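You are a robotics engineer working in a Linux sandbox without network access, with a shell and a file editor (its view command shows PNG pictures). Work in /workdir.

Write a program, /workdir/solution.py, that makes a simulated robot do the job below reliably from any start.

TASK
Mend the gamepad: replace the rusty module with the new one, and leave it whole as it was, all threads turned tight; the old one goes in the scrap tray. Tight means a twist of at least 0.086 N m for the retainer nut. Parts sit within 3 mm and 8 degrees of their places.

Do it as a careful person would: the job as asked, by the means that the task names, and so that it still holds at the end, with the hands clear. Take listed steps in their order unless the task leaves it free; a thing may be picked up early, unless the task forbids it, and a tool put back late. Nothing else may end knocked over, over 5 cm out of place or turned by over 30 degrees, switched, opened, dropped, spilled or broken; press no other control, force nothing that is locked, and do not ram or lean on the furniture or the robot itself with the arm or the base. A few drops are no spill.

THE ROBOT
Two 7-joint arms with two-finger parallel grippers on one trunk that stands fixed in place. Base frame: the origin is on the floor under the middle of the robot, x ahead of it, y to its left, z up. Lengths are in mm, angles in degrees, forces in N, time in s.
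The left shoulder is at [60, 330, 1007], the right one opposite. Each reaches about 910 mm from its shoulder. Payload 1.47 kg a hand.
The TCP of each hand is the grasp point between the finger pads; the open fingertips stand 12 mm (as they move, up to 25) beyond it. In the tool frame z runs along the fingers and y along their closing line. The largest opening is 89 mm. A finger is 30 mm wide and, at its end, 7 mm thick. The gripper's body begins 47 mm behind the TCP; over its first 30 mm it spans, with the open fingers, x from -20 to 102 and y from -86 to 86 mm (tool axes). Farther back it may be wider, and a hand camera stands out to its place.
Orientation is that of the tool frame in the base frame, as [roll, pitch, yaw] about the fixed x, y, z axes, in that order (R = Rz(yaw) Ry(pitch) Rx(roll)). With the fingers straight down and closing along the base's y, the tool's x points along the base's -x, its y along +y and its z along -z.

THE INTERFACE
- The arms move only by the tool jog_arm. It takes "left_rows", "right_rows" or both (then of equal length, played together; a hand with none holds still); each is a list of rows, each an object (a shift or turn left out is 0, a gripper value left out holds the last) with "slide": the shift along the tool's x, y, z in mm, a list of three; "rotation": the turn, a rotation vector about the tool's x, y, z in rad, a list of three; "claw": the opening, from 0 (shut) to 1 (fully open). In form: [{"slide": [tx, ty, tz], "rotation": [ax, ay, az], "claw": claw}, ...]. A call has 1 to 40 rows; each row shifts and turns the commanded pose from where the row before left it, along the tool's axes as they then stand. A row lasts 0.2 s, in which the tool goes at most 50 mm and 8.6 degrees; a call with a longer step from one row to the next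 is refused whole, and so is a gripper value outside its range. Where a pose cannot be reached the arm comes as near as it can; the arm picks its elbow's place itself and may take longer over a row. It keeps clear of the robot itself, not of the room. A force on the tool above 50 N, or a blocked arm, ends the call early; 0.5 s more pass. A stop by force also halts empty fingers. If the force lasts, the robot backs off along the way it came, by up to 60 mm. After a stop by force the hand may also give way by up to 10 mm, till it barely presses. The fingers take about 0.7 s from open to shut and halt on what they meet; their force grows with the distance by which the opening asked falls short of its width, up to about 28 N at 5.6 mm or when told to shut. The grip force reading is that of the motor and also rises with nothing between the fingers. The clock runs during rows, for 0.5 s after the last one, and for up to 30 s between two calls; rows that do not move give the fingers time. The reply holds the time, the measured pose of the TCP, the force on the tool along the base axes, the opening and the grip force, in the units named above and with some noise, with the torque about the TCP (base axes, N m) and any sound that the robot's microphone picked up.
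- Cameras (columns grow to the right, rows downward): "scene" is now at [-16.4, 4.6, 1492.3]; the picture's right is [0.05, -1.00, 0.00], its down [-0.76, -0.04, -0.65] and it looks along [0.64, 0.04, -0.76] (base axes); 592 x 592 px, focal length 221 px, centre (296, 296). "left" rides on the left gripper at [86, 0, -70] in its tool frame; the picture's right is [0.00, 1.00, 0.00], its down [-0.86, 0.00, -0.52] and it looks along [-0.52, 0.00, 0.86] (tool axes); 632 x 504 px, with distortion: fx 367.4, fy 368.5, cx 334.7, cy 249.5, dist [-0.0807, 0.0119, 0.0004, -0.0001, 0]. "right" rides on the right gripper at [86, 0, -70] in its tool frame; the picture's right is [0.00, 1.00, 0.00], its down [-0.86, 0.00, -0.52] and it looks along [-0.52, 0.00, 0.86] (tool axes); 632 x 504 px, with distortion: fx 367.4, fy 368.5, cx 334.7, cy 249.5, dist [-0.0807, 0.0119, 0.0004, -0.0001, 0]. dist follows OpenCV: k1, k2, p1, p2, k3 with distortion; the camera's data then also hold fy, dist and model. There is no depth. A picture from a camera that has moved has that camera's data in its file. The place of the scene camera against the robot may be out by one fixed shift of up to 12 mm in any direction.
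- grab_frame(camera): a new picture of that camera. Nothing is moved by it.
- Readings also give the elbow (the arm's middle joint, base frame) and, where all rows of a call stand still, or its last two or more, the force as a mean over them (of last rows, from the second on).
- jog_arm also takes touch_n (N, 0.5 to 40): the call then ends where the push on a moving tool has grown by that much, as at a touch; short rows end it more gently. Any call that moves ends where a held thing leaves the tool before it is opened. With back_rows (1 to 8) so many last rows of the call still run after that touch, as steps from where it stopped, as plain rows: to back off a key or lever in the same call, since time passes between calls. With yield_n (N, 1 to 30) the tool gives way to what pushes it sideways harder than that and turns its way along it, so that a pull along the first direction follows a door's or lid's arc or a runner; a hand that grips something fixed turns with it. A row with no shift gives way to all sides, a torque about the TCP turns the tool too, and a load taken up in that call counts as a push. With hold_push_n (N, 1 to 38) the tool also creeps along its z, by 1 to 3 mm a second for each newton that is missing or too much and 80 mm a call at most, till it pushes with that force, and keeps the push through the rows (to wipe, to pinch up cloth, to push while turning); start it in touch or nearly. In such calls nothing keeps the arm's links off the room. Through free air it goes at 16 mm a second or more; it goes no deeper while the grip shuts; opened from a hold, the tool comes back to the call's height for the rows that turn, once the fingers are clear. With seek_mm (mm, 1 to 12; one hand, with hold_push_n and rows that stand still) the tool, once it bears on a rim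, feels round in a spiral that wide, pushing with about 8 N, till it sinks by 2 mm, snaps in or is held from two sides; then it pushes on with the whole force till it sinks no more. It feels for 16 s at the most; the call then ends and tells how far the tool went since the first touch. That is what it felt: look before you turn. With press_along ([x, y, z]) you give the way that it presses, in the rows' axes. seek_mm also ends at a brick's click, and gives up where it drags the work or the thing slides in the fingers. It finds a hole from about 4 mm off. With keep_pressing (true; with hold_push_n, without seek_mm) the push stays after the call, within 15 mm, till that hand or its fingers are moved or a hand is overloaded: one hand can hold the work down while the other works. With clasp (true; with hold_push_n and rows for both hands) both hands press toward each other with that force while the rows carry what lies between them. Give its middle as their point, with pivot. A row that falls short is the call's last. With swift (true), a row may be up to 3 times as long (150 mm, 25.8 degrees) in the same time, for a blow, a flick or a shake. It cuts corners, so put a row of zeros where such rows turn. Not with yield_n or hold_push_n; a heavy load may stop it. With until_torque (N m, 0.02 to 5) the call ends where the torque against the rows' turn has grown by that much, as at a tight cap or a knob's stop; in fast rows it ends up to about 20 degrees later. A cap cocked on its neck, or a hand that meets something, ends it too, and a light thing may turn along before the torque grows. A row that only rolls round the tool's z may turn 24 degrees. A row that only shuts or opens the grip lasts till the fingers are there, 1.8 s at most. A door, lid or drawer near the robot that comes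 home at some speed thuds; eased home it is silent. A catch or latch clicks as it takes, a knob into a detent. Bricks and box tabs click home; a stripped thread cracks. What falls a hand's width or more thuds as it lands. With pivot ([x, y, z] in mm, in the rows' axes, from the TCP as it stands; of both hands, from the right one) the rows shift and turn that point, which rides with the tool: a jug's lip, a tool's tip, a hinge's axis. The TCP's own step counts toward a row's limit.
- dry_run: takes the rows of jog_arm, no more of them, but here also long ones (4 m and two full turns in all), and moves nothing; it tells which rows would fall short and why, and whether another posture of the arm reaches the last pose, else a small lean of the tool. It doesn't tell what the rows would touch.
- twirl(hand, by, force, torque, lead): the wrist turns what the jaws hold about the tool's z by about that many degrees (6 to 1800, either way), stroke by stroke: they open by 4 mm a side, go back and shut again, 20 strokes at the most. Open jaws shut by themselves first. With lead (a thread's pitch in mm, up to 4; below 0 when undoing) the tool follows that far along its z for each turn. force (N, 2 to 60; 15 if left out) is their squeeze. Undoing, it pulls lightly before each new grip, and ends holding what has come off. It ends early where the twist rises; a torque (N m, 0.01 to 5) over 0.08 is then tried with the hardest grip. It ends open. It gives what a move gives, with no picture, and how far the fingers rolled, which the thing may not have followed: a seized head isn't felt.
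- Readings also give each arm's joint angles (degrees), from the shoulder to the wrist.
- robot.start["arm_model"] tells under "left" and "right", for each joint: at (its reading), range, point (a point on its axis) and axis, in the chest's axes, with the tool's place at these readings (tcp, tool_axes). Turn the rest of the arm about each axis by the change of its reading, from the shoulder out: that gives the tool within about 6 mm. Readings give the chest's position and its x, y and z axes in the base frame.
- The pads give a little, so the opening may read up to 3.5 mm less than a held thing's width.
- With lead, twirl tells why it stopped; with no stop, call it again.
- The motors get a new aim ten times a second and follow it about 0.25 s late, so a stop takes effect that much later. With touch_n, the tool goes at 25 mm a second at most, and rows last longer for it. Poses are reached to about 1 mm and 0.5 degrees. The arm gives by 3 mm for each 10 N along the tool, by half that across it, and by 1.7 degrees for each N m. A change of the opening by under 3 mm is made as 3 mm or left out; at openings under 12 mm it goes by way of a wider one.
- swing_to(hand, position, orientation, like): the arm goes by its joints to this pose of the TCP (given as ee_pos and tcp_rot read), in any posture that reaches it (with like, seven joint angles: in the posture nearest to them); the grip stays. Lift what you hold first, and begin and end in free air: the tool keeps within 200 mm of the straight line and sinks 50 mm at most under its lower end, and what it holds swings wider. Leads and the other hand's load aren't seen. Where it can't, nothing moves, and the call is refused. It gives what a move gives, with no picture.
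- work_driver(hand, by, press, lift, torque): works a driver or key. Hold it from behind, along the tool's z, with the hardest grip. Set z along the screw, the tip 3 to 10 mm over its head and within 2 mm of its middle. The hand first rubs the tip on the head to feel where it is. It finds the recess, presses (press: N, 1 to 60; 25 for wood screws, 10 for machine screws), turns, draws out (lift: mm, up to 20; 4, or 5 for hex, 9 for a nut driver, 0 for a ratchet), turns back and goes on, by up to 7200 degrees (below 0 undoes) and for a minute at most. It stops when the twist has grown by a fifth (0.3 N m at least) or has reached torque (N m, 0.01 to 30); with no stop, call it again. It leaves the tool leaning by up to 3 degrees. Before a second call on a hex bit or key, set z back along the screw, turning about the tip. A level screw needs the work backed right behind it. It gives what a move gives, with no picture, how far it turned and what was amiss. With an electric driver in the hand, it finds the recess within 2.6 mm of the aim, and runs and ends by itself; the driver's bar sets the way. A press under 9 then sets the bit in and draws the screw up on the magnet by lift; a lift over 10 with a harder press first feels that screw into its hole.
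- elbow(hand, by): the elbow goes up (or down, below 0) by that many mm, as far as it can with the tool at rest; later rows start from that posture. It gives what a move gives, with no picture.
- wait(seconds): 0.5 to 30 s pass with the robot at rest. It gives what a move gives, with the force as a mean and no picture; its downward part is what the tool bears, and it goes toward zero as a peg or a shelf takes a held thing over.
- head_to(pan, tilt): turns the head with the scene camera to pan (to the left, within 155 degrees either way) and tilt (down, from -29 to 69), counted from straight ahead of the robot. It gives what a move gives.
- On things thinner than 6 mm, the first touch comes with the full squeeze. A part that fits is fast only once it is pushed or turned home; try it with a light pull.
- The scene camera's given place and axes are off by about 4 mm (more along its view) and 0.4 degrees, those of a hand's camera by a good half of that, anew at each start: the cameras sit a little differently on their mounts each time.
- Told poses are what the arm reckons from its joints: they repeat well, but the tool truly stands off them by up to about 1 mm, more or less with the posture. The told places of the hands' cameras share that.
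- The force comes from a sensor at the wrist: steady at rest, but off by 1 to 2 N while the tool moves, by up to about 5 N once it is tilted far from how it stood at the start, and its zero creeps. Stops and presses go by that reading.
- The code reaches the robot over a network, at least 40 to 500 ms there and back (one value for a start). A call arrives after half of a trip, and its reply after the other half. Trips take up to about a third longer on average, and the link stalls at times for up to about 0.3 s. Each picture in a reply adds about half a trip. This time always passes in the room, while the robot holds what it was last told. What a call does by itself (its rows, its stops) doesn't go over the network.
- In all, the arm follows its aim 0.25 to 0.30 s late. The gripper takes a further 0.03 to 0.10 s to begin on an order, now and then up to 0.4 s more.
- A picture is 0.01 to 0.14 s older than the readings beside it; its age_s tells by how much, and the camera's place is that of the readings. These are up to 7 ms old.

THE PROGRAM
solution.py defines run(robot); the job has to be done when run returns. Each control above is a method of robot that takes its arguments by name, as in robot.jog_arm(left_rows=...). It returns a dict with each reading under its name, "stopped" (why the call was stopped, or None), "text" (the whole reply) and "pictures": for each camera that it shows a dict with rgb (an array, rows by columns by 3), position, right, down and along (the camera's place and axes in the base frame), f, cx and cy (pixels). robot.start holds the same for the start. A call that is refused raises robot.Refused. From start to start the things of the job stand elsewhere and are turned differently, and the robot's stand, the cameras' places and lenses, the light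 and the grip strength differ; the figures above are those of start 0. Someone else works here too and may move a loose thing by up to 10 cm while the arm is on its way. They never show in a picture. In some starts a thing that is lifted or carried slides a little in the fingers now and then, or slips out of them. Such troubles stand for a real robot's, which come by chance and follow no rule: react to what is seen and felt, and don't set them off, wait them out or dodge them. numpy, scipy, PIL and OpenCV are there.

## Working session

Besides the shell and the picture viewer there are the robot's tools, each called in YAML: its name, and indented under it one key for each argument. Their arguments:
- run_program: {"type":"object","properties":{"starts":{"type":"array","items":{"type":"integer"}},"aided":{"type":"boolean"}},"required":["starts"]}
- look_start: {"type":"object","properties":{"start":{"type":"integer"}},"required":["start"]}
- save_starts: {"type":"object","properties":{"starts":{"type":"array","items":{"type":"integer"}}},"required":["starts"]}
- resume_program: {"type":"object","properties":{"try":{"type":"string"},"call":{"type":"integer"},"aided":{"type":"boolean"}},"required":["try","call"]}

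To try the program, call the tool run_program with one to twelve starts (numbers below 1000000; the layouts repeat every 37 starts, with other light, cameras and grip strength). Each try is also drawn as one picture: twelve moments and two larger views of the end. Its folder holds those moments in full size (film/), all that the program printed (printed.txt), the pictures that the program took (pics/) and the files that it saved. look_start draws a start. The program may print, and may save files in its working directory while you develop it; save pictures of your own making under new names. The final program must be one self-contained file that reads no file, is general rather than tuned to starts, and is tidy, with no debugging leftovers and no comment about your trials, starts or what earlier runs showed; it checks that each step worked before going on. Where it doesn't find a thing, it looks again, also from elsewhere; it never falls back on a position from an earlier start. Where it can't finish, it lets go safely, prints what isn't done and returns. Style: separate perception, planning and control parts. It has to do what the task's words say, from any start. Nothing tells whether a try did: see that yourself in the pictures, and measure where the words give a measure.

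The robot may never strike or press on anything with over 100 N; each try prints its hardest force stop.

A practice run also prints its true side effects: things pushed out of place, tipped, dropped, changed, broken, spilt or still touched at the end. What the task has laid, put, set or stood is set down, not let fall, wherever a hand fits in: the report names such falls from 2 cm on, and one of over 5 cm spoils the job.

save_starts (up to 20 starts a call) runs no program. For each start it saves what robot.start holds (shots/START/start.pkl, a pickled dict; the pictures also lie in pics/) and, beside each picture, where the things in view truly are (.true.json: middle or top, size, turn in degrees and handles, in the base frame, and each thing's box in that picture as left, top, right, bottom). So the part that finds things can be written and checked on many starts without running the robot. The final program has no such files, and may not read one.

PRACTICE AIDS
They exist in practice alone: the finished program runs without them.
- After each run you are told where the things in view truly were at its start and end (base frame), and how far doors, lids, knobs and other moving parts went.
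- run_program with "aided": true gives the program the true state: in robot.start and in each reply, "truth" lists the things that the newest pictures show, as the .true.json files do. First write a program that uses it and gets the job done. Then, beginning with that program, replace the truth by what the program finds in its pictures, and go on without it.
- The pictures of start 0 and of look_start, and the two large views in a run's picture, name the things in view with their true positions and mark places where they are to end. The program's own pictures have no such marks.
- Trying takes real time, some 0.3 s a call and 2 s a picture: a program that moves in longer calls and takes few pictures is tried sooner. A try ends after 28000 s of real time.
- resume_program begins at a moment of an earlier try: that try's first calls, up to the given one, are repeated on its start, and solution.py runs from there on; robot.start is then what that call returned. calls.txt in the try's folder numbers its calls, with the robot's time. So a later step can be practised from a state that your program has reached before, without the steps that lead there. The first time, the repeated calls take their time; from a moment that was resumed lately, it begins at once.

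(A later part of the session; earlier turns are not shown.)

```bash
cd /workdir && cat src/c_see.py
```

```text
# ======================================================================================
# Perception
# ======================================================================================

COLOURS = np.array([paint[0] for paint in PAINTS.values()], float)
SPREADS = [swing ** 2 * np.outer(colour, colour) + glare ** 2 + 60 * np.eye(3)
           for colour, swing, glare in PAINTS.values()]


def edge_filters():
    """For each pair of paints, the mix of colour channels that tells them apart best."""
    mixes, clear = np.zeros((len(COLOURS),) * 2 + (3,)), np.zeros((len(COLOURS),) * 2, bool)
    for a, b in np.ndindex(clear.shape):
        if a != b and PAINT['unsure'] not in (a, b):
            mix = np.linalg.solve(SPREADS[a] + SPREADS[b], COLOURS[a] - COLOURS[b])
            contrast = mix @ (COLOURS[a] - COLOURS[b])
            mixes[a, b], clear[a, b] = mix / contrast, contrast > 3
    return mixes, clear


MIXES, CLEAR = edge_filters()


class View:
    """One picture with its camera; `hands` and `around` list (shape, pose) of what else it shows."""

    def __init__(self, picture, hands=(), gain=1.0):
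        self.rgb = np.asarray(picture['rgb'], np.float32) * np.float32(gain)
        axes = np.c_[picture['right'], picture['down'], picture['along']]
        self.told = frame(picture['position'], Rotation.from_matrix(axes).as_matrix())
        self.pose = self.told
        self.lens = np.array([[picture['f'], 0, picture['cx']],
                              [0, picture.get('fy', picture['f']), picture['cy']], [0, 0, 1.0]])
        self.warp = np.array(picture.get('dist', np.zeros(5)), float)
        self.hands, self.around = list(hands), list(hands)

    def mount(self, error):
        """Apply the camera's mounting error: a shift and a turn in its own axes."""
        self.pose = self.told @ frame(error[:3], Rotation.from_rotvec(np.radians(error[3:])).as_matrix())
        return self

    @property
    def eye(self):
        return self.pose[:3, 3]

    def project(self, points):
        local = (np.asarray(points, float) - self.eye) @ self.pose[:3, :3]
        x, y = (np.clip(local[..., k] / np.maximum(local[..., 2], 1e-3), -2, 2) for k in (0, 1))
        k1, k2, p1, p2, k3 = self.warp
        r = x * x + y * y
        gain = 1 + r * (k1 + r * (k2 + r * k3))
        bent = np.stack([x * gain + 2 * p1 * x * y + p2 * (r + 2 * x * x),
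                         y * gain + 2 * p2 * x * y + p1 * (r + 2 * y * y)], -1)
        return bent * np.diag(self.lens)[:2] + self.lens[:2, 2]

    def rays(self, pixels):
        plane = cv2.undistortPoints(np.asarray(pixels, float).reshape(-1, 1, 2), self.lens, self.warp)
        rays = np.c_[plane.reshape(-1, 2), np.ones(len(plane))] @ self.pose[:3, :3].T
        return rays / np.linalg.norm(rays, axis=1, keepdims=True)

    def holds(self, pixels, margin=4):
        size = np.array(self.rgb.shape[1::-1])
        return ((pixels > margin) & (pixels < size - 1 - margin)).all(-1)

    def sample(self, pixels, image=None):
        grid = np.asarray(pixels, np.float32).reshape(len(pixels), -1, 2)
        values = cv2.remap(self.rgb if image is None else image, grid, None, cv2.INTER_LINEAR,
                           borderMode=cv2.BORDER_REPLICATE)
        return values.reshape(pixels.shape[:-1] + values.shape[2:])

    def cast(self, things, rays):
        depth, paint = np.full(len(rays), np.inf), np.full(len(rays), PAINT['wood'])
        for shape, pose in things:
            own_depth, own_paint = shape.cast(carry(inverse(pose), self.eye), rays @ pose[:3, :3])
            nearer = own_depth < depth
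            depth[nearer], paint[nearer] = own_depth[nearer], own_paint[nearer]
        return depth, paint

    def covered(self, things, margin):
        """Mask of the pixels that the things cover, grown by a margin."""
        mask = np.zeros(self.rgb.shape[:2], np.uint8)
        for shape, pose in things:
            for low, high, _, _ in shape.solids:
                points = carry(pose, np.vstack([low, high]))
                if ((points - self.eye) @ self.pose[:3, 2] > 5).all():
                    cv2.fillConvexPoly(mask, cv2.convexHull(self.project(points).round().astype(np.int32)), 1)
        return cv2.dilate(mask, np.ones((2 * margin + 1,) * 2, np.uint8)) > 0

    def on_level(self, pixels, height):
        rays = self.rays(pixels)
        return self.eye + rays * (height - self.eye[2]) / np.minimum(rays[:, 2:], -0.05)

    def surfaces(self):
        """Masks of bare wood and of paper; the carpet is told from wood by its pile."""
        red, green, blue = np.log(cv2.GaussianBlur(self.rgb, (0, 0), 1.5) + 5).transpose(2, 0, 1)
        shade = np.log(self.rgb.mean(2) + 5)
        ripple = np.abs(cv2.GaussianBlur(shade, (0, 0), 1.3) - cv2.GaussianBlur(shade, (0, 0), 3))
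        smooth = cv2.medianBlur(np.clip(ripple * 4000, 0, 255).astype(np.uint8), 15) < 65
        plain = smooth & (np.abs(red - 2 * green + blue) < 0.22)
        return plain & (red - blue > 0.38) & (red > np.log(55)), (red - blue < 0.25) & (green > np.log(90))

    @cached_property
    def paints(self):
        """The likeliest paint of each pixel."""
        names = [number for name, number in PAINT.items() if name not in ('cream', 'mirror', 'unsure')]
        rgb = cv2.GaussianBlur(self.rgb, (0, 0), 0.8)
        costs = [(((rgb - COLOURS[k]) @ np.linalg.inv(SPREADS[k])) * (rgb - COLOURS[k])).sum(2)
                 + np.linalg.slogdet(SPREADS[k])[1] for k in names]
        paints = np.take(names, np.argmin(costs, 0))
        return np.where(paints == PAINT['shade'], PAINT['wood'], paints)


class Edges:
    """The edges that a shape at a pose should show in a view, and where they are really seen."""

    def __init__(self, view, shape, pose, most=900):
        self.view = view
        points, tangents = shape.contour(carry(inverse(pose), view.eye))
        points, tangents = points[::1 + len(points) // most], tangents[::1 + len(points) // most]
        pixels = view.project(carry(pose, points))
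        along = view.project(carry(pose, points + 0.2 * tangents)) - pixels
        normals = along[:, ::-1] * (1, -1) / (np.linalg.norm(along, axis=1, keepdims=True) + 1e-9)
        probes = pixels[:, None] + np.array([-2.2, -0.3, 0.3, 2.2])[:, None] * normals[:, None]
        depth, paint = view.cast(view.around + [(shape, pose)], view.rays(probes))
        depth, paint = depth.reshape(-1, 4), paint.reshape(-1, 4)
        own = np.linalg.norm(carry(pose, points) - view.eye, axis=1)
        keep = (view.holds(pixels) & CLEAR[paint[:, 2], paint[:, 1]]
                & (paint[:, 0] == paint[:, 1]) & (paint[:, 2] == paint[:, 3])
                & (depth[:, 1:3].max(1) > own - 0.6))
        self.points, self.normals = points[keep], normals[keep]
        self.mixes = MIXES[paint[keep, 2], paint[keep, 1]]

    def __len__(self):
        return len(self.points)

    def scores(self, pose, shifts, gap):
        """How well the picture shows these edges with the shape shifted by each of the shifts."""
        pixels = self.view.project(carry(pose, self.points) + shifts[:, None])
        step = self.view.sample(pixels + gap * self.normals) - self.view.sample(pixels - gap * self.normals)
        return (np.clip((step * self.mixes).sum(-1), -0.3, 0.8) * self.view.holds(pixels)).mean(1)

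    def seek(self, pose, reach):
        """Look along each normal, `reach` pixels either way, for the best edge."""
        pixels = self.view.project(carry(pose, self.points))
        offsets = np.arange(-reach - 3, reach + 3.01, 0.5)
        profile = self.view.sample(pixels[:, None] + offsets[:, None] * self.normals[:, None])
        slope = ndimage.gaussian_filter1d((profile * self.mixes[:, None]).sum(-1), 1.8, order=1) * 2
        peak = (slope[:, 1:-1] >= slope[:, :-2]) & (slope[:, 1:-1] > slope[:, 2:])
        merit = peak * np.minimum(slope[:, 1:-1], 0.25) * np.exp(-(offsets[1:-1] / reach) ** 2)
        best, rows = merit.argmax(1) + 1, np.arange(len(pixels))
        before, at, after = (slope[rows, best + k] for k in (-1, 0, 1))
        fine = np.clip(0.25 * (before - after) / np.minimum(before - 2 * at + after, -1e-6), -0.5, 0.5)
        self.found = pixels + (offsets[best] + fine)[:, None] * self.normals
        self.weights = np.clip((at - 0.04) / 0.08, 0, 1) * peak[rows, best - 1]

    def misses(self, pose):
        return ((self.view.project(carry(pose, self.points)) - self.found) * self.normals).sum(1)

    def agreeing(self, pose):
        return (np.abs(self.misses(pose)) < 1.0) & (self.weights > 0.3)


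def nudged(pose, change):
    """The pose shifted by x, y, turned about the upright, then raised and tipped, as far as given."""
    x, y, yaw, z, roll, pitch = np.r_[change, np.zeros(6 - len(change))]
    turn = Rotation.from_rotvec(np.radians([roll, pitch, yaw])).as_matrix()
    return frame(pose[:3, 3] + (x, y, z), turn @ pose[:3, :3])


def refine(views, shape, pose, freedoms=3, reaches=(5, 3, 2)):
    """Fit a shape's edges in the views; gives the pose and the share of its edges that were seen."""
    for reach in reaches:
        sets = [edges for edges in (Edges(view, shape, pose) for view in views) if len(edges)]
        if sum(map(len, sets)) < 12:
            return pose, 0.0
        for edges in sets:
            edges.seek(pose, reach)

        def misses(change):
            trial = nudged(pose, change)
            return np.concatenate([edges.misses(trial) * edges.weights for edges in sets] + [0.05 * change])

        pose = nudged(pose, least_squares(misses, np.zeros(freedoms), loss='cauchy', f_scale=reach / 4).x)
    return pose, float(np.concatenate([edges.agreeing(pose) for edges in sets]).mean())


def sweep(view, shape, pose, span, step):
    """The best-matching pose on a level grid round a guess, with its score."""
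    edges = Edges(view, shape, pose, 350)
    if len(edges) < 12:
        return pose, 0.0
    ticks = np.arange(-np.ceil(span / step), np.ceil(span / step) + 1) * step
    shifts = np.array([(x, y, 0) for x in ticks for y in ticks])
    scores = edges.scores(pose, shifts, max(2.0, 0.7 * step * view.lens[0, 0] / length(pose[:3, 3] - view.eye)))
    return moved(pose, shifts[scores.argmax()]), scores.max()


def candidates(view, shape, rest, paint, symmetry, allowed):
    """Fits (merit, pose, share) of the shape, resting as in `rest`, where the view shows its paint."""
    centre = carry(rest, shape.centre(paint))
    size = view.lens[0, 0] * shape.radius / (view.eye[2] - centre[2])
    mask = (view.paints == PAINT[paint]) & ~view.covered(view.around, 2)
    _, _, stats, pixels = cv2.connectedComponentsWithStats(mask.astype(np.uint8))
    areas, places = stats[:, cv2.CC_STAT_AREA] / size ** 2, view.on_level(np.nan_to_num(pixels), centre[2])
    likely = (areas > (0.02 if paint == 'green' else 0.15)) & (areas < 5) & allowed[cells(places)]
    step = np.clip(shape.radius / 16, 1.5, 5)
    turns = np.arange(0, symmetry or 1, min(15, 700 / shape.radius))
    for blob in [k for k in np.argsort(-areas) if k and likely[k]][:3]:
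        pose, score = max((sweep(view, shape, flat(*places[blob], turn) @ moved(rest, -centre), 7 * step, step)
                           for turn in turns), key=lambda found: found[1])
        if score > 0.2:
            pose, share = refine([view], shape, pose, reaches=(8, 5, 3, 2))
            yield score + share, pose, share


VAGUE = [PAINT['mirror'], PAINT['unsure']]
LIKENESS = np.eye(len(PAINTS))
for one, other in (('black', 'grey'), ('grey', 'steel'), ('green', 'board'), ('brass', 'rust'), ('cream', 'steel')):
    LIKENESS[PAINT[one], PAINT[other]] = LIKENESS[PAINT[other], PAINT[one]] = 0.6


class Leftover:
    """For a coarse grid of a view's rays, how much better each paint would explain them than the known things do."""

    def __init__(self, view, scene, step=4):
        seen = view.paints[::step, ::step]
        self.view, self.step, self.size = view, step, seen.shape
        pixels = np.indices(self.size)[::-1].reshape(2, -1).T * step
        self.rays = view.rays(pixels)
        self.depth, known = view.cast(view.around, self.rays)
        known[np.isinf(self.depth) & ~scene.bare[cells(view.on_level(pixels, scene.top))]] = PAINT['unsure']
        explained = np.where(np.isin(known, VAGUE), 0.8, LIKENESS[seen.ravel(), known])[:, None]
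        self.gains = LIKENESS[seen.ravel()] - explained
        self.gains[:, VAGUE] = 0.5 * (1 - explained)

    def votes(self, shape, points):
        """How much unexplained paint of the shape shows round each of the points."""
        clues = self.gains[:, np.setdiff1d(shape.paints, VAGUE)].max(1).clip(0).reshape(self.size)
        pixels = self.view.project(points)
        blur = 5 * self.view.lens[0, 0] / (self.view.eye[2] - points[..., 2].mean()) / self.step
        nodes = np.moveaxis(pixels[..., ::-1], -1, 0) / self.step
        return self.view.holds(pixels) * ndimage.map_coordinates(ndimage.gaussian_filter(clues, blur), nodes, order=1)

    def near(self, point, radius):
        """A few hundred of the rays that pass near a point, with their depths and gains."""
        picks = np.flatnonzero(np.linalg.norm(np.cross(self.rays, point - self.view.eye), axis=1) < radius)
        picks = np.random.default_rng(0).permutation(picks)[:600]
        return self.view, self.rays[picks], self.depth[picks], self.gains[picks]


def tumbled(samples, shape, point, floor):
    """The pose in any attitude near a point that best explains the samples of the views."""
    def posed(guess):
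        return frame(point + guess[:3], Rotation.from_rotvec(guess[3:]).as_matrix()) @ frame(-shape.middle)

    def misfit(guess):
        pose = posed(guess)
        return 10 * max(0.0, floor - 1 - carry(pose, shape.corners)[:, 2].min()) - explains(samples, shape, pose)[0].sum()

    span = 0.7 * shape.radius + 4
    return posed(differential_evolution(misfit, [(-span, span)] * 2 + [(-16, 16)] + [(-np.pi, np.pi)] * 3,
                                        maxiter=70, popsize=12, seed=0, polish=False).x)


def explains(samples, shape, pose):
    """The gains of the sampled rays that would meet a shape at this pose, and the paints that they would meet."""
    found = []
    for view, rays, depth, gains in samples:
        own, paint = view.cast([(shape, pose)], rays)
        found.append(np.c_[gains[np.arange(len(own)), paint], paint][own < depth + 3])
    return np.vstack(found).T


def merit(leftovers, shape, pose):
    """How much of a shape's paint at this pose is otherwise unexplained, plus how many of its edges show; up to 2."""
    gains, paints = explains([one.near(carry(pose, shape.middle), shape.radius) for one in leftovers], shape, pose)
    gains, agreeing = gains[~np.isin(paints, VAGUE)], [np.empty(0)]
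    for edges in filter(len, (Edges(one.view, shape, pose) for one in leftovers)):
        edges.seek(pose, 2)
        agreeing.append(edges.agreeing(pose))
    return gains.sum() / (len(gains) + 15) + np.concatenate(agreeing).sum() / (sum(map(len, agreeing)) + 40)


MOUNT_ERRORS = np.array([2.5, 2.5, 4.0, 0.25, 0.25, 0.25])


def calibrate(views, shape, pose, mount):
    """Fit the camera's mounting error together with the pose of a shape seen from several sides."""
    for reach in (12, 8, 5, 3, 2):
        sets = [Edges(view.mount(mount), shape, pose, 600) for view in views]
        for edges in sets:
            edges.seek(pose, reach)

        def misses(guess):
            trial = nudged(pose, guess[6:])
            for view in views:
                view.mount(guess[:6])
            prior = np.tile(0.1 * guess[:6] / MOUNT_ERRORS, 400)
            return np.concatenate([edges.misses(trial) * edges.weights for edges in sets] + [prior])

        best = least_squares(misses, np.r_[mount, 0, 0, 0], loss='cauchy', f_scale=reach / 4).x
        mount, pose = best[:6], nudged(pose, best[6:])
    for view in views:
        view.mount(mount)
    return mount, pose, min(edges.agreeing(pose).mean() for edges in sets)


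CELL, CORNER, CELLS = 4.0, np.array([100.0, -700.0]), (260, 320)
LEAFLET_WIDTH, LEAFLET_HEIGHT = 420.0, 270.0


def cells(points, zoom=1):
    """Indices into the maps of the bench."""
    index = np.clip(((points[..., :2] - CORNER) / CELL * zoom + 0.5).astype(int), 0, np.multiply(CELLS, zoom) - 1)
    return index[..., 0], index[..., 1]


def filled(mask):
    points = cv2.convexHull(cv2.findNonZero(mask.astype(np.uint8)))
    return cv2.fillConvexPoly(np.zeros(mask.shape, np.uint8), points, 1) > 0


def grown(image, radius):
    size = 2 * int(round(radius / CELL)) + 1
    return cv2.dilate(image.astype(np.float32), cv2.getStructuringElement(cv2.MORPH_ELLIPSE, (size, size)))


def map_bench(views, top, things=()):
    """Maps of the bench: its extent, where it is bare, and the height of the leaflets on it."""
    places = np.dstack([np.indices(CELLS).transpose(1, 2, 0) * CELL + CORNER, np.full(CELLS, top)])
    seen, wood, paper = np.zeros((3,) + CELLS)
    for view in views:
        pixels = view.project(places)
        layers = view.sample(pixels, np.dstack([*view.surfaces(), view.covered(view.around, 10)]).astype(np.float32))
        shown = view.holds(pixels) & (layers[..., 2] < 0.5)
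        seen, wood, paper = seen + shown, wood + shown * layers[..., 0], paper + shown * layers[..., 1]
    labels, _ = ndimage.label(ndimage.binary_opening(wood > 0.4 * seen, iterations=3))
    if not labels.any():
        raise Trouble('no bench is in sight')
    extent = labels == 1 + np.bincount(labels.ravel())[1:].argmax()
    for shape, pose in things:
        extent[cells(carry(pose, shape.corners))] = True
    extent = filled(extent)
    bare = extent & ~ndimage.binary_opening((seen > 0) & (wood < 0.5), iterations=1)
    labels, _ = ndimage.label(ndimage.binary_opening(paper > 0.6 * seen, iterations=1) & ~extent)
    beside = np.isin(labels, np.setdiff1d(labels[grown(extent, 30) > 0], 0))
    labels, count = ndimage.label(grown(beside, 20))
    tall = np.zeros(CELLS, bool)
    for label in range(1, count + 1):
        if (beside & (labels == label)).sum() * CELL ** 2 > 3000:
            tall |= filled(beside & (labels == label))
    return extent, bare, stand_heights(places, extent, tall)


def stand_heights(places, extent, tall):
    """The job's leaflet stands first in its row and leans well back; the others may show their steep backs."""
    depth, nearest = ndimage.distance_transform_edt(~extent, CELL, return_indices=True)
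    feet = extent & (grown(tall, 16) > 0)
    if not feet.any():
        return np.zeros(CELLS)
    own = np.linalg.norm(places[tuple(nearest)] - max(places[feet], key=lambda foot: foot[1] - foot[0]), axis=2) < LEAFLET_WIDTH
    return (tall & feet[tuple(nearest)]) * np.minimum(LEAFLET_HEIGHT, depth * np.where(own, 2.0, 4.5))


class Scene:
    """What is believed about the things on the bench, kept up to date from the views."""

    def __init__(self):
        self.top, self.mount, self.gain = 740.0, np.zeros(6), np.ones(3, np.float32)
        self.extent, self.bare, self.heights = np.ones(CELLS, bool), np.ones(CELLS, bool), np.zeros(CELLS)
        self.fitted = {seat: seat for seat in SEATS}
        self.loose = {}

    def shape(self, name, pose=None):
        if name == 'pad':
            return assembly(tuple(self.fitted.items()))
        pose = self.loose.get(name, np.eye(4)) if pose is None else pose
        return LYING_MODULE if name == 'new module' and pose[2, 0] < -0.9 else KINDS[kind(name)][0]

    def pose(self, name):
        return self.loose['pad'] @ SEATS[name] if name in self.fitted else self.loose[name]

    def loosen(self, seat):
        """Note that the part of this seat is no longer fast in it; gives its name."""
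        pose, name = self.pose(seat), self.fitted.pop(seat)
        self.loose[name] = pose
        return name

    def fit(self, name, seat):
        self.fitted[seat] = name
        del self.loose[name]

    def seat_under(self, name):
        """The empty seat that a loose part is sitting in, or None."""
        part = inverse(self.pose('pad')) @ self.pose(name)
        return next((seat for seat, pose in SEATS.items() if seat not in self.fitted and name.endswith(kind(seat))
                     and apart(part, pose)[0] < PROUD[kind(seat)] + 1.5 and tilt_of(part) < 20), None)

    def stands(self, name):
        """Whether a loose thing stands upright on the bench itself."""
        return tilt_of(self.loose[name]) < 2 and abs(self.loose[name][2, 3] - self.top) < 1

    def in_tray(self, name):
        middle = carry(inverse(self.pose('tray')) @ self.pose(name), self.shape(name).middle)
        return bool((np.abs(middle) < (46, 31, 30)).all())

    def things(self, *but):
        return [(self.shape(name), pose) for name, pose in self.loose.items() if name not in but]

    def stage(self, views, *but):
        for view in views:
            view.around = view.hands + self.things(*but)

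    def balance(self, views):
        """Take the colour cast and the brightness from the wood of the bench."""
        wood = np.vstack([view.rgb[view.surfaces()[0]] for view in views])
        if len(wood):
            change = (COLOURS[PAINT['wood']] / np.median(wood, 0)).astype(np.float32)
            self.gain = self.gain * change
            for view in views:
                view.rgb *= change

    def chart(self, views):
        self.stage(views)
        self.extent, self.bare, self.heights = map_bench(views, self.top, self.things())

    def level(self, top):
        self.loose = {name: moved(pose, (top - self.top) * UP) for name, pose in self.loose.items()}
        self.top = top

    def track(self, view, name):
        """Update a thing that is at or near its known place; tells whether the view shows it there."""
        self.stage([view], name)
        shape, known = self.shape(name), self.loose[name]
        freedoms = 3 if self.mount.any() else 4
        pose, share = refine([view], shape, known, freedoms)
        if share < 0.7 or apart(pose, known)[0] > 1.5:
            other = refine([view], shape, sweep(view, shape, known, 14, 1.5)[0], freedoms, (8, 5, 3, 2))
            pose, share = max((pose, share), other, key=lambda found: found[1])
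        # The turn of a round thing does not show, nor does that of the rusty module, which is as brown as the bench.
        if name == 'old module' or not KINDS[kind(name)][2]:
            pose = frame(pose[:3, 3], known[:3, :3])
        return self.accept(name, moved(pose, (known - pose)[2, 3] * UP), share)

    def rest_fits(self, views, name):
        """Fits (merit, pose, share) of a thing that rests anywhere on the bench in the views."""
        self.stage(views, name)
        _, paint, symmetry = KINDS[kind(name)]
        paint = 'board' if name == 'pad' and 'shell' not in self.fitted else paint
        rests = [(np.eye(4), symmetry)] + [(ON_ITS_SIDE, 360)] * name.endswith('module')
        allowed = (grown(self.extent, 40) > 0) & (self.heights < 60)
        return [fit for rest, symmetry in rests for view in views
                for fit in candidates(view, self.shape(name, rest), moved(rest, self.top * UP), paint, symmetry, allowed)]

    def search(self, views, name):
        found = self.rest_fits(views, name)
        return bool(found) and self.accept(name, *max(found, key=lambda fit: fit[0])[1:])

    def recognise(self, view, name):
        return name in self.loose and self.track(view, name) or self.search([view], name)

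    def polish(self, views, but):
        """Bring the places of all things but one up to date."""
        for name in [name for name in self.loose if name != but]:
            self.stage(views, name, but)
            pose, share = refine(views, self.shape(name), self.loose[name], reaches=(10, 5, 3, 2))
            if share > 0.6 and apart(pose, self.loose[name])[0] < 12:
                self.loose[name] = pose

    def leftovers(self, views, name):
        """What the views show besides the other things."""
        self.polish(views, name)
        self.stage(views, name)
        return [Leftover(view, self) for view in views]

    def clues(self, leftovers, name):
        """The few points over the bench where several views show paint of a lost part."""
        spots = np.argwhere((grown(self.bare, 8) > 0) & (self.heights < 20)) * CELL + CORNER
        points = np.vstack([np.c_[spots, np.full(len(spots), self.top + height)] for height in range(4, 64, 5)])
        votes = np.sort([leftover.votes(self.shape(name), points) for leftover in leftovers], 0)[-4:-1].sum(0)
        least = max(0.1, 0.5 * votes.max())
        for _ in range(3):
            if votes.max() > least:
                yield points[votes.argmax()]
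                votes[np.linalg.norm(points - points[votes.argmax()], axis=1) < self.shape(name).radius + 25] = 0

    def guesses(self, views, leftovers, name):
        """Poses that a lost part may have: at rest on the bench, or in any attitude and on top of anything."""
        shape = KINDS[kind(name)][0]
        for _, pose, _ in sorted(self.rest_fits(views, name), key=lambda fit: -fit[0])[:4]:
            yield pose
        for point in self.clues(leftovers, name):
            pose = tumbled([one.near(point, 1.7 * shape.radius + 4) for one in leftovers], shape, point, self.top)
            yield from (pose, overturned(shape, pose))

    def spot(self, views, name):
        """Look in views from all round for a part that may have fallen anyhow; tells whether they show it."""
        leftovers, best = self.leftovers(views, name), (0.8, None)
        for guess in self.guesses(views, leftovers, name):
            for bonus, pose in self.variants(views, name, guess):
                best = max(best, (bonus + merit(leftovers, self.shape(name, pose), pose), pose), key=lambda fit: fit[0])
                LOG('      spot', name, carry(pose, self.shape(name).middle).round(), round(tilt_of(pose)), bonus, round(merit(leftovers, self.shape(name, pose), pose), 2))
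            if best[0] > 1.55:
                break
        if best[1] is not None:
            self.loose[name] = self.cross_way_up(views, best[1]) if name == 'cross' else best[1]
        return best[1] is not None

    def cross_way_up(self, views, pose):
        """Only its dark socket tells the cross's underside; on its side, it is taken to face as it did before."""
        spots = carry(pose, np.c_[[0, 7, -7, 0, 0], [0, 0, 0, 7, -7], np.full(5, 10)])
        shades = np.array([view.sample(view.project(spots)).mean(1) for view in views])
        socket = np.median(shades[:, 0] / np.median(shades[:, 1:], 1)) < 0.6
        wrong = socket if tilt_of(pose) < 50 else pose[:3, 2] @ self.loose['cross'][:3, 2] < 0
        return overturned(CROSS, pose) if wrong else pose

    def variants(self, views, name, pose):
        """A guess as it is, fitted freely, and fitted flat on the bench, each with a bonus for being likely."""
        shape = KINDS[kind(name)][0]
        if name in ('bar', 'nut', 'cross') and pose[2, 2] < 0:
            pose = overturned(shape, pose)
        pose = min((pose @ turn for turn in turns(name)), key=lambda pose: round(pose[2, 0], 1))
        free = refine(views, self.shape(name, pose), pose, 6, (8, 5, 3, 2))[0]
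        yield from ((0, pose), (0, free))
        rest = ON_ITS_SIDE if name.endswith('module') and tilt_of(free) > 45 else np.eye(4)
        level = flat(0, 0, self.top, bearing(free[:3, :3] @ rest[0, :3])) @ rest
        shift = carry(free, shape.middle) - carry(level, shape.middle)
        if abs(shift[2]) < 5 and apart(level, free)[1] < 30:
            yield 0.15, refine(views, self.shape(name, level), moved(level, shift * (1, 1, 0)))[0]

    def accept(self, name, pose, share):
        """Take over a good fit; a poor one may still confirm that a thing is where it was believed to be."""
        confirmed = share > 0.2 and name in self.loose and apart(pose, self.loose[name])[0] < 2
        if share > 0.45:
            self.loose[name] = pose
        return share > 0.45 or confirmed
```

```bash
cd /workdir && cat src/d_plan.py
```

```text
# ======================================================================================
# Planning
# ======================================================================================

WIDEST, HOVER = 89.0, 50.0
DOWN = np.diag([-1.0, 1.0, -1.0])
CAMERA = frame((86, 0, -70), spin('y', -31.2) @ spin('z', 90))

# A way to take a thing: the hand's pose in the thing's axes, its opening before, the width it then reads,
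# how the thing can be set down with it, what speaks against it, and by how much the width may be off.
Grip = namedtuple('Grip', 'pose opening width rest cost play', defaults=(np.eye(4), 0.0, 3.5))


def hand_axes(side, tilt=0.0, roll=0.0):
    """Axes of a hand whose wrist leans to the bearing `side`; without roll its camera is there too."""
    return spin('z', side + 180) @ spin('y', -tilt) @ DOWN @ spin('z', roll)


def upright(x, y, z, look):
    """A hand that points straight down, with its camera looking towards the bearing `look`."""
    return frame((x, y, z), hand_axes(look + 180))


def leaning(point, side, tilt, roll=0.0, opening=0.0):
    """A leaning hand whose fingertips are lowest at the point."""
    axes = hand_axes(side, tilt, roll)
    corners = np.c_[box(15.5, opening / 2 + 6.5), np.full(4, fingertip(opening))] @ axes.T
    return frame(point - corners[corners[:, 2] < corners[:, 2].min() + 0.3].mean(0), axes)


GRIPS = {'left cap': Grip(upright(0, 0, 31.5, 320), 30, 18.9), 'right cap': Grip(upright(0, 0, 31.5, 218), 30, 18.9),
         'cross': Grip(upright(0, 0, 27.5, 315), 32, 21),
         'shell': Grip(leaning((6, 18, 5.6), 0, 27, 180, 58.5), 72, 58.5),
         'nut': Grip(upright(0, 0, 27.5, 180), 24, 16), 'bar': Grip(upright(0, 0, 26.2, 180), 28, 18),
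         'module': Grip(upright(0, 0, 31, 180), 29, 20), 'old module': Grip(upright(0, 0, 31, 180), 34, 23, play=6.5)}

# Ways for the left hand to bear on the pad, clear of the right hand that pulls a part.
ON_SHELL = [leaning((0, -6, 46), side, 63, -90) for side in (267, 262, 272)]
ON_STICK = [frame((-30, 9, 54), hand_axes(side, 75, 180)) @ frame((15.5, 0, -17)) for side in (225, 215, 205, 195, 235)]
HOLDS = {'left cap': ON_SHELL, 'right cap': ON_SHELL, 'cross': ON_SHELL, 'shell': ON_STICK, 'right module': ON_STICK,
         'left module': [leaning((-69, -26, 15), side, 55, -90) for side in (235, 228, 220, 212, 205, 245, 197, 190)]}


def grip_for(name):
    return GRIPS.get(name) or GRIPS[name.split()[-1]]


def thumb_for(seat):
    """The shut hand on top of a part, to press it home."""
    if seat == 'shell':
        return Grip(upright(0, 9, 32 + fingertip(0), 180), 0, 0)
    top = KINDS[kind(seat)][0].corners[:, 2].max()
    return Grip(frame((top + fingertip(0)) * UP, grip_for(seat).pose[:3, :3]), 0, 0)


def stances():
    """Every (pose in the pad's axes, opening) that the right hand takes up to work on the pad."""
    return ([(SEATS[seat] @ grip_for(seat).pose, grip_for(seat).opening) for seat in SEATS]
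            + [(SEATS['nut'] @ upright(0, 0, 28, look), 24) for look in (240, 300, 360)])


def wrist_roll(pose, shoulder):
    """Roll of the hand from 0 to 360; the wrist's stop lies where the camera faces the shoulder."""
    return -bearing(carry(inverse(pose), shoulder)) % 360


def slack(pose, shoulder):
    """How much farther the arm could stretch than it has to for this pose."""
    x, y, z = carry(inverse(pose), shoulder)
    return 640 - np.hypot(np.hypot(x, y) - 76, z + 247)


def sideways(pose, shoulder):
    """By how much a leaning hand points to the left of its arm."""
    return wrap(bearing(-pose[:3, 2]) - bearing(shoulder - carry(pose, -247 * UP)))


def wrist_is_free(pose, shoulder, side):
    """Whether the wrist keeps off its stops; a flat hand in line with its arm would force the elbow down."""
    if side == 'right':
        return abs(wrist_roll(pose, shoulder) - 180) < 150
    return not -18 < sideways(pose, shoulder) < 28


def glide(start, goal, roll, stride):
    """Poses along a straight line, with about that much roll on the way; also the exact roll."""
    turn = start[:3, :3].T @ goal[:3, :3]
    axis = np.cross(UP, turn[:, 2])
    tilt = np.arctan2(length(axis), turn[2, 2])
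    swing = axis / (length(axis) + 1e-12) * tilt
    twist = roll + wrap(yaw_of(Rotation.from_rotvec(-swing).as_matrix() @ turn) - roll)
    shift = goal[:3, 3] - start[:3, 3]
    count = int(np.ceil(max(length(shift) / stride, np.hypot(np.degrees(tilt), twist) / 8.4, 1)))
    shares = np.arange(1, count + 1) / count
    return [frame(start[:3, 3] + share * shift,
                  start[:3, :3] @ Rotation.from_rotvec(share * swing).as_matrix() @ spin('z', share * twist))
            for share in shares], twist


def path(start, goals, stride, shoulder, joint=None):
    """Poses through the goals, a row apart; given the last joint's angle, they roll the way that it allows."""
    poses = [start]
    for goal in goals:
        ahead = 0.0
        if joint is not None:
            roll = joint + 175 + wrap(wrist_roll(poses[-1], shoulder) - joint - 175)
            ahead = wrist_roll(goal, shoulder) - roll
            if abs(joint + wrap(ahead)) < 165:
                ahead = wrap(ahead)
        legs, twist = glide(poses[-1], goal, ahead, stride)
        poses += legs + legs[-1:]
        joint = None if joint is None else joint + twist
    return poses


class Space:
    """The heights that a hand and its load have to clear."""

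    def __init__(self, scene, but=(), cloud=np.empty((0, 3)), margin=10, floor=-4):
        self.margin, self.zoom = margin, 4 if 0 < margin < CELL else 1
        leaflets = np.kron(grown(scene.heights, 12), np.ones((self.zoom,) * 2, np.float32)) - 4
        heights = np.full_like(leaflets, floor)
        solids = [carry(pose, np.vstack(solid[:2])) for shape, pose in scene.things(*but) for solid in shape.solids]
        for points in sorted(solids, key=lambda points: points[:, 2].max()):
            outline = cv2.convexHull(np.c_[cells(points, self.zoom)[::-1]].astype(np.int32))
            cv2.fillConvexPoly(heights, outline, max(floor, points[:, 2].max() - scene.top + 1 + margin / 2))
        np.maximum.at(heights, cells(cloud, self.zoom), cloud[:, 2] - scene.top + 11)
        self.heights = scene.top + grown(np.maximum(heights, leaflets), margin * self.zoom)

    def rise(self, points):
        """How far the points have to go up to be clear."""
        return (self.heights[cells(points, self.zoom)] - points[:, 2]).max()

    def clears(self, points):
        return self.rise(points) < 0.1

    def route(self, start, goal, shoulder, between, cloud):
        """Stations up, across and down, as low and as straight as is clear and within reach.

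        `between` gives the poses along a list of stations, and `cloud` the points that move with a pose."""
        least = min(5.0, slack(start, shoulder), slack(goal, shoulder)) - 2

        def lifted(pose, height):
            poses = (moved(pose, rise * UP) for rise in np.arange(height - pose[2, 3], 0, -15))
            return next((high for high in poses if slack(high, shoulder) > least), pose)

        for extra, inwards in sorted(product(range(0, 420, 15), (0, 70, 140, 210)), key=sum):
            ends = [lifted(pose, min(start[2, 3], goal[2, 3]) + extra) for pose in (start, goal)]
            inner = [moved(pose, inwards * heading(bearing(shoulder - pose[:3, 3]))) for pose in ends if inwards]
            way = [ends[0], *inner, ends[1]]
            if all(least < slack(pose, shoulder) < 440 and self.clears(cloud(pose)) for pose in between(way)):
                return [pose for pose in way if pose is not start and pose is not goal] + [goal]
        return None


class Planner:
    """Chooses grips and places, and keeps free the room that later steps need."""

    MARGINS = (13, 9, 5)

    def __init__(self, scene, shoulders):
        self.scene, self.shoulders, self.claims = scene, shoulders, {}
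        self.to_pull = set(HOLDS)

    def suits(self, pose, opening, space, side='right', spare=15):
        """Whether a hand can stand at the pose and come down to it."""
        shoulder = self.shoulders[side]
        return (spare < min(slack(pose, shoulder), slack(moved(pose, 70 * UP), shoulder)) < 380
                and wrist_is_free(pose, shoulder, side) and space.clears(arm_points(pose, opening, shoulder)))

    def spaces(self, *but):
        """The room round the things, with ever smaller margins."""
        return (Space(self.scene, but, margin=margin) for margin in self.MARGINS)

    def arms_keep_apart(self, right, left, margin):
        joints = arm_joints(right, self.shoulders['right']), arm_joints(left, self.shoulders['left'])
        return forearm_gap(*joints) > 155 + 3 * margin

    def hold(self, seat, pad, spaces, spare=8):
        """The first way of holding the pad at this pose that suits, or None."""
        return next((hold for space in spaces for hold in HOLDS[seat]
                     if self.suits(pad @ hold, 0, space, 'left', spare)
                     and self.arms_keep_apart(pad @ SEATS[seat] @ grip_for(seat).pose, pad @ hold, space.margin)), None)

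    def gateway(self, pose):
        """The left hand above a pose and turned well aside; by way of it the wrist bends without flipping over."""
        shoulder, root, space = self.shoulders['left'], carry(pose, -247 * UP), Space(self.scene, margin=18, floor=50)
        aside = sideways(pose, shoulder)
        turned = flat(*root, np.sign(aside) * max(0, 60 - abs(aside))) @ moved(pose, -root)
        poses = [moved(turned, rise * UP) for rise in range(60, 300, 20)]
        return next((high for high in poses if space.clears(arm_points(high, 0, shoulder))), poses[-1])

    def perch(self, pose):
        """The left hand nearly level and high over its rest, turned to the same side of its arm as at this pose."""
        shoulder, root = self.shoulders['left'], np.array([540.0, 430.0, 1200.0])
        roll = yaw_of(hand_axes(bearing(-pose[:3, 2]), 180 - tilt_of(pose)).T @ pose[:3, :3])
        side = bearing(shoulder - root) + np.copysign(90, sideways(pose, shoulder))
        return frame(root, hand_axes(side, 82, roll)) @ frame(247 * UP)

    def pad_grips(self, *poses, but=()):
        """The grips on the pad that suit at all these poses of it."""
        space = Space(self.scene, ['pad', *but], margin=3)
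        return [grip for grip in standing_grips('pad', 14.0 if 'shell' in self.scene.fitted else -3.0)
                if all(self.suits(pose @ grip.pose, grip.opening, space, spare=5) for pose in poses)]

    def workable(self, pad, space, spare=8):
        return (all(self.suits(pad @ pose, opening, space, 'right', spare) for pose, opening in stances())
                and all(self.hold(seat, pad, [space], spare) is not None for seat in self.to_pull))

    def places(self, name, rests, margin, price, claims=(), but=()):
        """Poses for a thing on free bench, cheapest first; `rests` lists (cost, pose over the origin)."""
        scene, shape = self.scene, self.scene.shape(name)
        inland = CELL * ndimage.distance_transform_edt(scene.extent)
        free = scene.bare & (inland > 14) & (Space(scene, [name, *but], margin=0).heights < scene.top - 3)
        height = carry(rests[0][1], shape.corners)[:, 2].max()
        for cloud in claims:
            free[cells(cloud[cloud[:, 2] < scene.top + height + 15])] = False
        room = CELL * ndimage.distance_transform_edt(free)
        spots = np.argwhere(room[::2, ::2] > margin) * 2 * CELL + CORNER
        found = []
        for cost, rest in rests:
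            outline = carry(rest, shape.points[::1 + len(shape.points) // 150])[:, :2]
            fitting = spots[room[cells(spots[:, None] + outline)].min(1) > margin]
            risks = 3 * np.maximum(0, 60 - inland[cells(fitting[:, None] + outline)].min(1))
            found += [(cost + risk + price(spot), spot, rest) for spot, risk in zip(fitting, risks)]
        return (moved(rest, (*spot, scene.top)) for _, spot, rest in sorted(found, key=lambda place: place[0]))

    def work_pose(self, *but):
        """A place and turn of the pad where both hands can get at it, with its front to the robot."""
        now = self.scene.pose('pad')
        facing = wrap(bearing(-now[:2, 3]) - 270)
        rests = [(3 * abs(turn), flat(0, 0, 0, facing + turn)) for turn in range(-20, 61, 5)]

        def price(spot):
            return 0.3 * length(spot - now[:2, 3]) + abs(length(spot - self.shoulders['right'][:2]) - 560)

        for margin, space in zip(self.MARGINS, self.spaces('pad', *but)):
            for pose in self.places('pad', rests, margin + 5, price, but=but):
                if self.workable(pose, space, 8 + margin) and self.pad_grips(now, pose, but=but):
                    return pose
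        raise Trouble('there is no room to work on the pad')

    def claim_work(self, pad):
        """Keep the room free that the pad at this pose, and the hands on it, will still need."""
        spaces = list(self.spaces('pad', 'new module'))
        holds = [self.hold(seat, pad, spaces) for seat in self.to_pull]
        hands = stances() + [(hold, 0) for hold in holds if hold is not None]
        self.claims['pad'] = np.vstack([carry(pad, BODY.points)]
                                       + [carry(pad @ pose, hand_points(opening)) for pose, opening in hands])

    def reserve(self, pad):
        """Before the pad goes to this pose, keep room for the work on it and for its two big parts."""
        later = Planner(copy(self.scene), self.shoulders)
        later.scene.loose = {'pad': pad, 'tray': self.scene.pose('tray')}
        for name, seats in (('bar', MODULES), ('shell', MODULES | {'shell'})):
            later.to_pull = seats
            later.claim_work(pad)
            later.claim(name, later.parking(name, grip_for(name)))
        self.claims = later.claims
        self.claim_work(pad)

    def viewpoints(self, point):
        """Poses from which the hand's camera sees a point from all round, leaning as little as may be."""
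        side, space = bearing(self.shoulders['right'] - point), Space(self.scene, margin=18)
        for roll, distance in ((70, 120), (125, 210), (180, 120), (235, 120), (290, 210)):
            poses = (frame(point, hand_axes(side, tilt, roll)) @ frame(-distance * UP) for tilt in range(0, 50, 8))
            yield from islice((pose for pose in poses if self.suits(pose, WIDEST, space)), 1)

    def bare_spot(self):
        """A pose for the shut hand with its fingertips on free bench."""
        touch = Grip(upright(0, 0, fingertip(0), 180), 0, 0)
        return self.parking('nut', touch) @ touch.pose

    def claim(self, name, pose):
        """Keep a part's place free, and the room for the hand that will come back for it."""
        grip = grip_for(name)
        self.claims[name] = np.vstack([carry(pose @ grip.pose, hand_points(grip.opening)),
                                       carry(pose, KINDS[kind(name)][0].points)])

    def parking(self, name, grip, holder=None):
        """A free place near the pad where this grip can set the thing down, and where it can be taken again."""
        pad, shoulder = self.scene.pose('pad')[:2, 3], self.shoulders['right'][:2]
        rest, next_grips = grip.rest, grips_after(name, grip.rest)
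        yaw = bearing(self.scene.pose(name)[:3, :3] @ rest[0, :3])
        rests = [(0.5 * abs(turn), flat(0, 0, 0, yaw + turn) @ rest) for turn in range(-180, 180, 20)]
        cloud = np.empty((0, 3)) if holder is None else arm_points(holder, 0, self.shoulders['left'])
        claims = [points for owner, points in self.claims.items() if owner != name] + [cloud * (1, 1, 0)]

        def price(spot):
            return length(spot - pad) + abs(length(spot - shoulder) - (740 if name == 'shell' else 540))

        for margin in self.MARGINS:
            space = Space(self.scene, [name], np.vstack([cloud + 22 * heading(turn) for turn in (0, 120, 240)]), margin)
            for pose in self.places(name, rests, margin + 5, price, claims):
                if ((holder is None or self.arms_keep_apart(pose @ grip.pose, holder, margin + 2))
                        and all(any(self.suits(pose @ one.pose, one.opening, space, spare=15 + margin) for one in grips)
                                for grips in ([grip], next_grips))):
                    return pose
        raise Trouble(f'there is no room to set the {name} down')

    def choose(self, name, grips, hand):
        """The grip that suits with most room, least lean and least roll from where the hand is."""
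        pose, shoulder = self.scene.pose(name), self.shoulders['right']

        def cost(option):
            grip, space = option
            roll = abs(wrist_roll(pose @ grip.pose, shoulder) - wrist_roll(hand, shoulder))
            return grip.cost - tilt_of(pose @ grip.pose) + 0.1 * roll - 8 * space.margin

        spaces = [*self.spaces(name), Space(self.scene, [name], margin=2)]
        for grip, space in sorted(product(grips, spaces), key=cost):
            if self.suits(pose @ grip.pose, grip.opening, space, spare=-6 if space is spaces[-1] else 3 + space.margin):
                return grip
        raise Trouble(f'no grip suits the {name}')

    def rescue_grips(self, name):
        if name == 'shell':
            return standing_grips(name)
        return any_grips(name, self.scene.pose(name), Space(self.scene, [name], margin=2, floor=0.6).rise)

    def drag(self, name):
        """For a part that no grip suits: a pose of the shut hand on top of it, and a shift into the open."""
        scene, shoulder = self.scene, self.shoulders['right']
        points, space = carry(scene.pose(name), scene.shape(name).points), Space(scene, [name], margin=2)
        top = points[points[:, 2] > points[:, 2].max() - 1].mean(0)
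        free = scene.bare & (Space(scene, [name], margin=0).heights < points[:, 2].min() + 3)
        room = CELL * (ndimage.distance_transform_edt(free) - ndimage.distance_transform_edt(~free))

        def cost(shift):
            gaps = np.minimum(room[cells(points + np.linspace(0, shift, 9)[:, None])].min(1), 35)
            return (3 * (gaps[0] - gaps.min()) - gaps[-1] + 0.1 * length(shift)
                    + 0.3 * max(0.0, length(top + shift - shoulder) - 720))

        shifts = sorted((far * heading(turn) for far in (25, 45, 70) for turn in range(0, 360, 20)), key=cost)
        poses = [leaning(top, bearing(shoulder - top) + aside, tilt, roll) for tilt in (0, 25, 45, 60)
                 for aside in (0, 40, -40)[:1 + tilt] for roll in (180, 150, 210, 120, 240, 90, 270)]
        for shift, pose in product(shifts[:12], poses):
            if all(self.suits(moved(pose, share * shift), 0, space, spare=-6) for share in (0, 0.25, 0.5, 1)):
                return pose, shift
        raise Trouble(f'the {name} cannot be got at')

    def is_ready(self, name):
        """Whether a part stands on the bench, in nothing's way and where a usual grip suits."""
        scene, space, under = self.scene, Space(self.scene, [name], margin=5), np.zeros(CELLS)
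        points = carry(scene.pose(name), scene.shape(name).points)
        under[cells(points)] = points[:, 2].max() + 10
        under = grown(under, 4)
        return (scene.stands(name)
                and all((cloud[:, 2] > under[cells(cloud)]).all() for owner, cloud in self.claims.items() if owner != name)
                and any(self.suits(scene.pose(name) @ grip.pose, grip.opening, space) for grip in standing_grips(name)))

    def drop_point(self, grip):
        """A pose for the old module on the floor of the tray, leaning no more than the reach asks for."""
        tray, shoulder = self.scene.pose('tray'), self.shoulders['right']
        space = Space(self.scene, ['tray', 'old module'])
        for tilt in (0, 8, 16, 24):
            for x, turn in ((x, turn) for x in (0, -14, 14) for turn in (90, 270, 0, 180)):
                lean = Rotation.from_rotvec(np.radians(tilt) * heading(bearing(shoulder - tray[:3, 3]) + 90))
                pose = tray @ flat(x, 0, 4 + tilt / 4, turn)
                pose[:3, :3] = lean.as_matrix() @ pose[:3, :3]
                if self.suits(pose @ grip.pose, grip.opening, space):
                    return pose
        raise Trouble('the tray is out of reach')


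def standing_grips(name, height=0.0):
    """Grips on a thing that stands on the bench, the usual one first."""
    usual = grip_for('shell' if name == 'pad' else name)
    if name in ('pad', 'shell'):
        poses = [usual.pose, leaning((-6, 18, 5.6), 180, 27, 180, 58.5), upright(0, 18, 28, 0), upright(0, 18, 28, 180)]
    else:
        poses = [turn @ usual.pose for turn in turns(name)]
    return [usual._replace(pose=moved(pose, height * UP), cost=50 * (pose is not poses[0])) for pose in poses]


def hand_reach(pose, opening, slope):
    """Points over the hand, sunk the more the farther back they are, so that only the fingertips may come close."""
    points = hand_points(round(opening))
    return carry(pose, points) + slope * (points[:, 2:] - fingertip(opening)) * UP


def righted(shape, hand, opening, now):
    """The rest in which a hand can set a part down, and what speaks against it.

    That is upright, else tilted so little that it sinks onto its foot, else on its side, else as it lies now."""
    axis = unit(np.cross(UP, hand[:3, 2]) + 1e-9)
    safe = np.degrees(np.arctan2(*np.ptp(shape.corners, axis=0)[1:])) - 8
    for tilt in [0] + [tilt for tilt in (25, 50, 90) if not safe < tilt < 90 and tilt < tilt_of(now) - 20]:
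        rest = resting(shape, Rotation.from_rotvec(np.radians(tilt) * axis).as_matrix())
        fall = max(0.0, -hand_reach(rest @ hand, opening, 0.2)[:, 2].min())
        if fall < 8:
            return moved(rest, fall * UP), 1.5 * tilt + 3 * fall + 50 * abs((rest @ hand)[2, 1])
    return resting(shape, now[:3, :3]), 1.5 * tilt_of(now) + 30


def any_grips(name, pose, rise):
    """Grips across the faces of a part in any attitude; `rise` tells how far points have to go up to be clear."""
    shape = KINDS[kind(name)][0]
    points, lines = carry(pose, shape.points), shape.planes[:shape.firsts[1], :3] @ pose[:3, :3].T
    middle = np.r_[points.mean(0)[:2], max(points[:, 2].min(), points[:, 2].mean() - 12)]

    def grip_at(line, pitch, offset):
        down, width = unit(line[2] * line - UP), np.ptp(points @ line)
        axes, tip = np.c_[np.cross(line, down), line, down] @ spin('y', pitch), fingertip(width)
        hand = frame(middle + offset * np.cross(line, down) - axes @ (-15.5 * np.sign(axes[2, 0]) * bool(pitch), 0, tip), axes)
        hand = moved(hand, line * (np.mean([(points @ line).min(), (points @ line).max()]) - hand[:3, 3] @ line))
        hand = moved(hand, max(0, *(rise(hand_reach(hand, opening, 0.11)) for opening in (width, width + 10))) * UP)
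        x, y, z = carry(inverse(hand), points).T
        depth = np.minimum(tip - z, 15.5 - np.abs(x))
        hold = min(depth[side * y > width / 2 - 2.5].max(initial=0) for side in (1, -1))
        if hold < 3 or width > 60:
            return None
        rest, cost = righted(shape, inverse(pose) @ hand, width + 10, pose)
        return Grip(inverse(pose) @ hand, width + 10, width, rest, cost + width + 0.5 * abs(offset) - 4 * min(hold, 9))

    offsets = np.arange(-2 * round(shape.radius / 2), shape.radius, 2)
    fans = ([grip_at(line, pitch, offset) for offset in offsets]
            for line in lines[np.abs(lines[:, 2]) < 0.72] for pitch in (0, 20, -20, 35, -35, 55, 62))
    return [min(filter(None, fan), key=lambda grip: grip.cost) for fan in fans if any(fan)]


def grips_after(name, rest):
    """The grips by which a part will be taken again once it has been set down in this rest."""
    if tilt_of(rest) < 60:
        return [grip._replace(pose=inverse(rest) @ grip.pose) for grip in standing_grips(name)]
    grips = any_grips(name, rest, lambda points: 0.6 - points[:, 2].min())
    return [grip for grip in grips if grip.cost < min(other.cost for other in grips) + 30]
```

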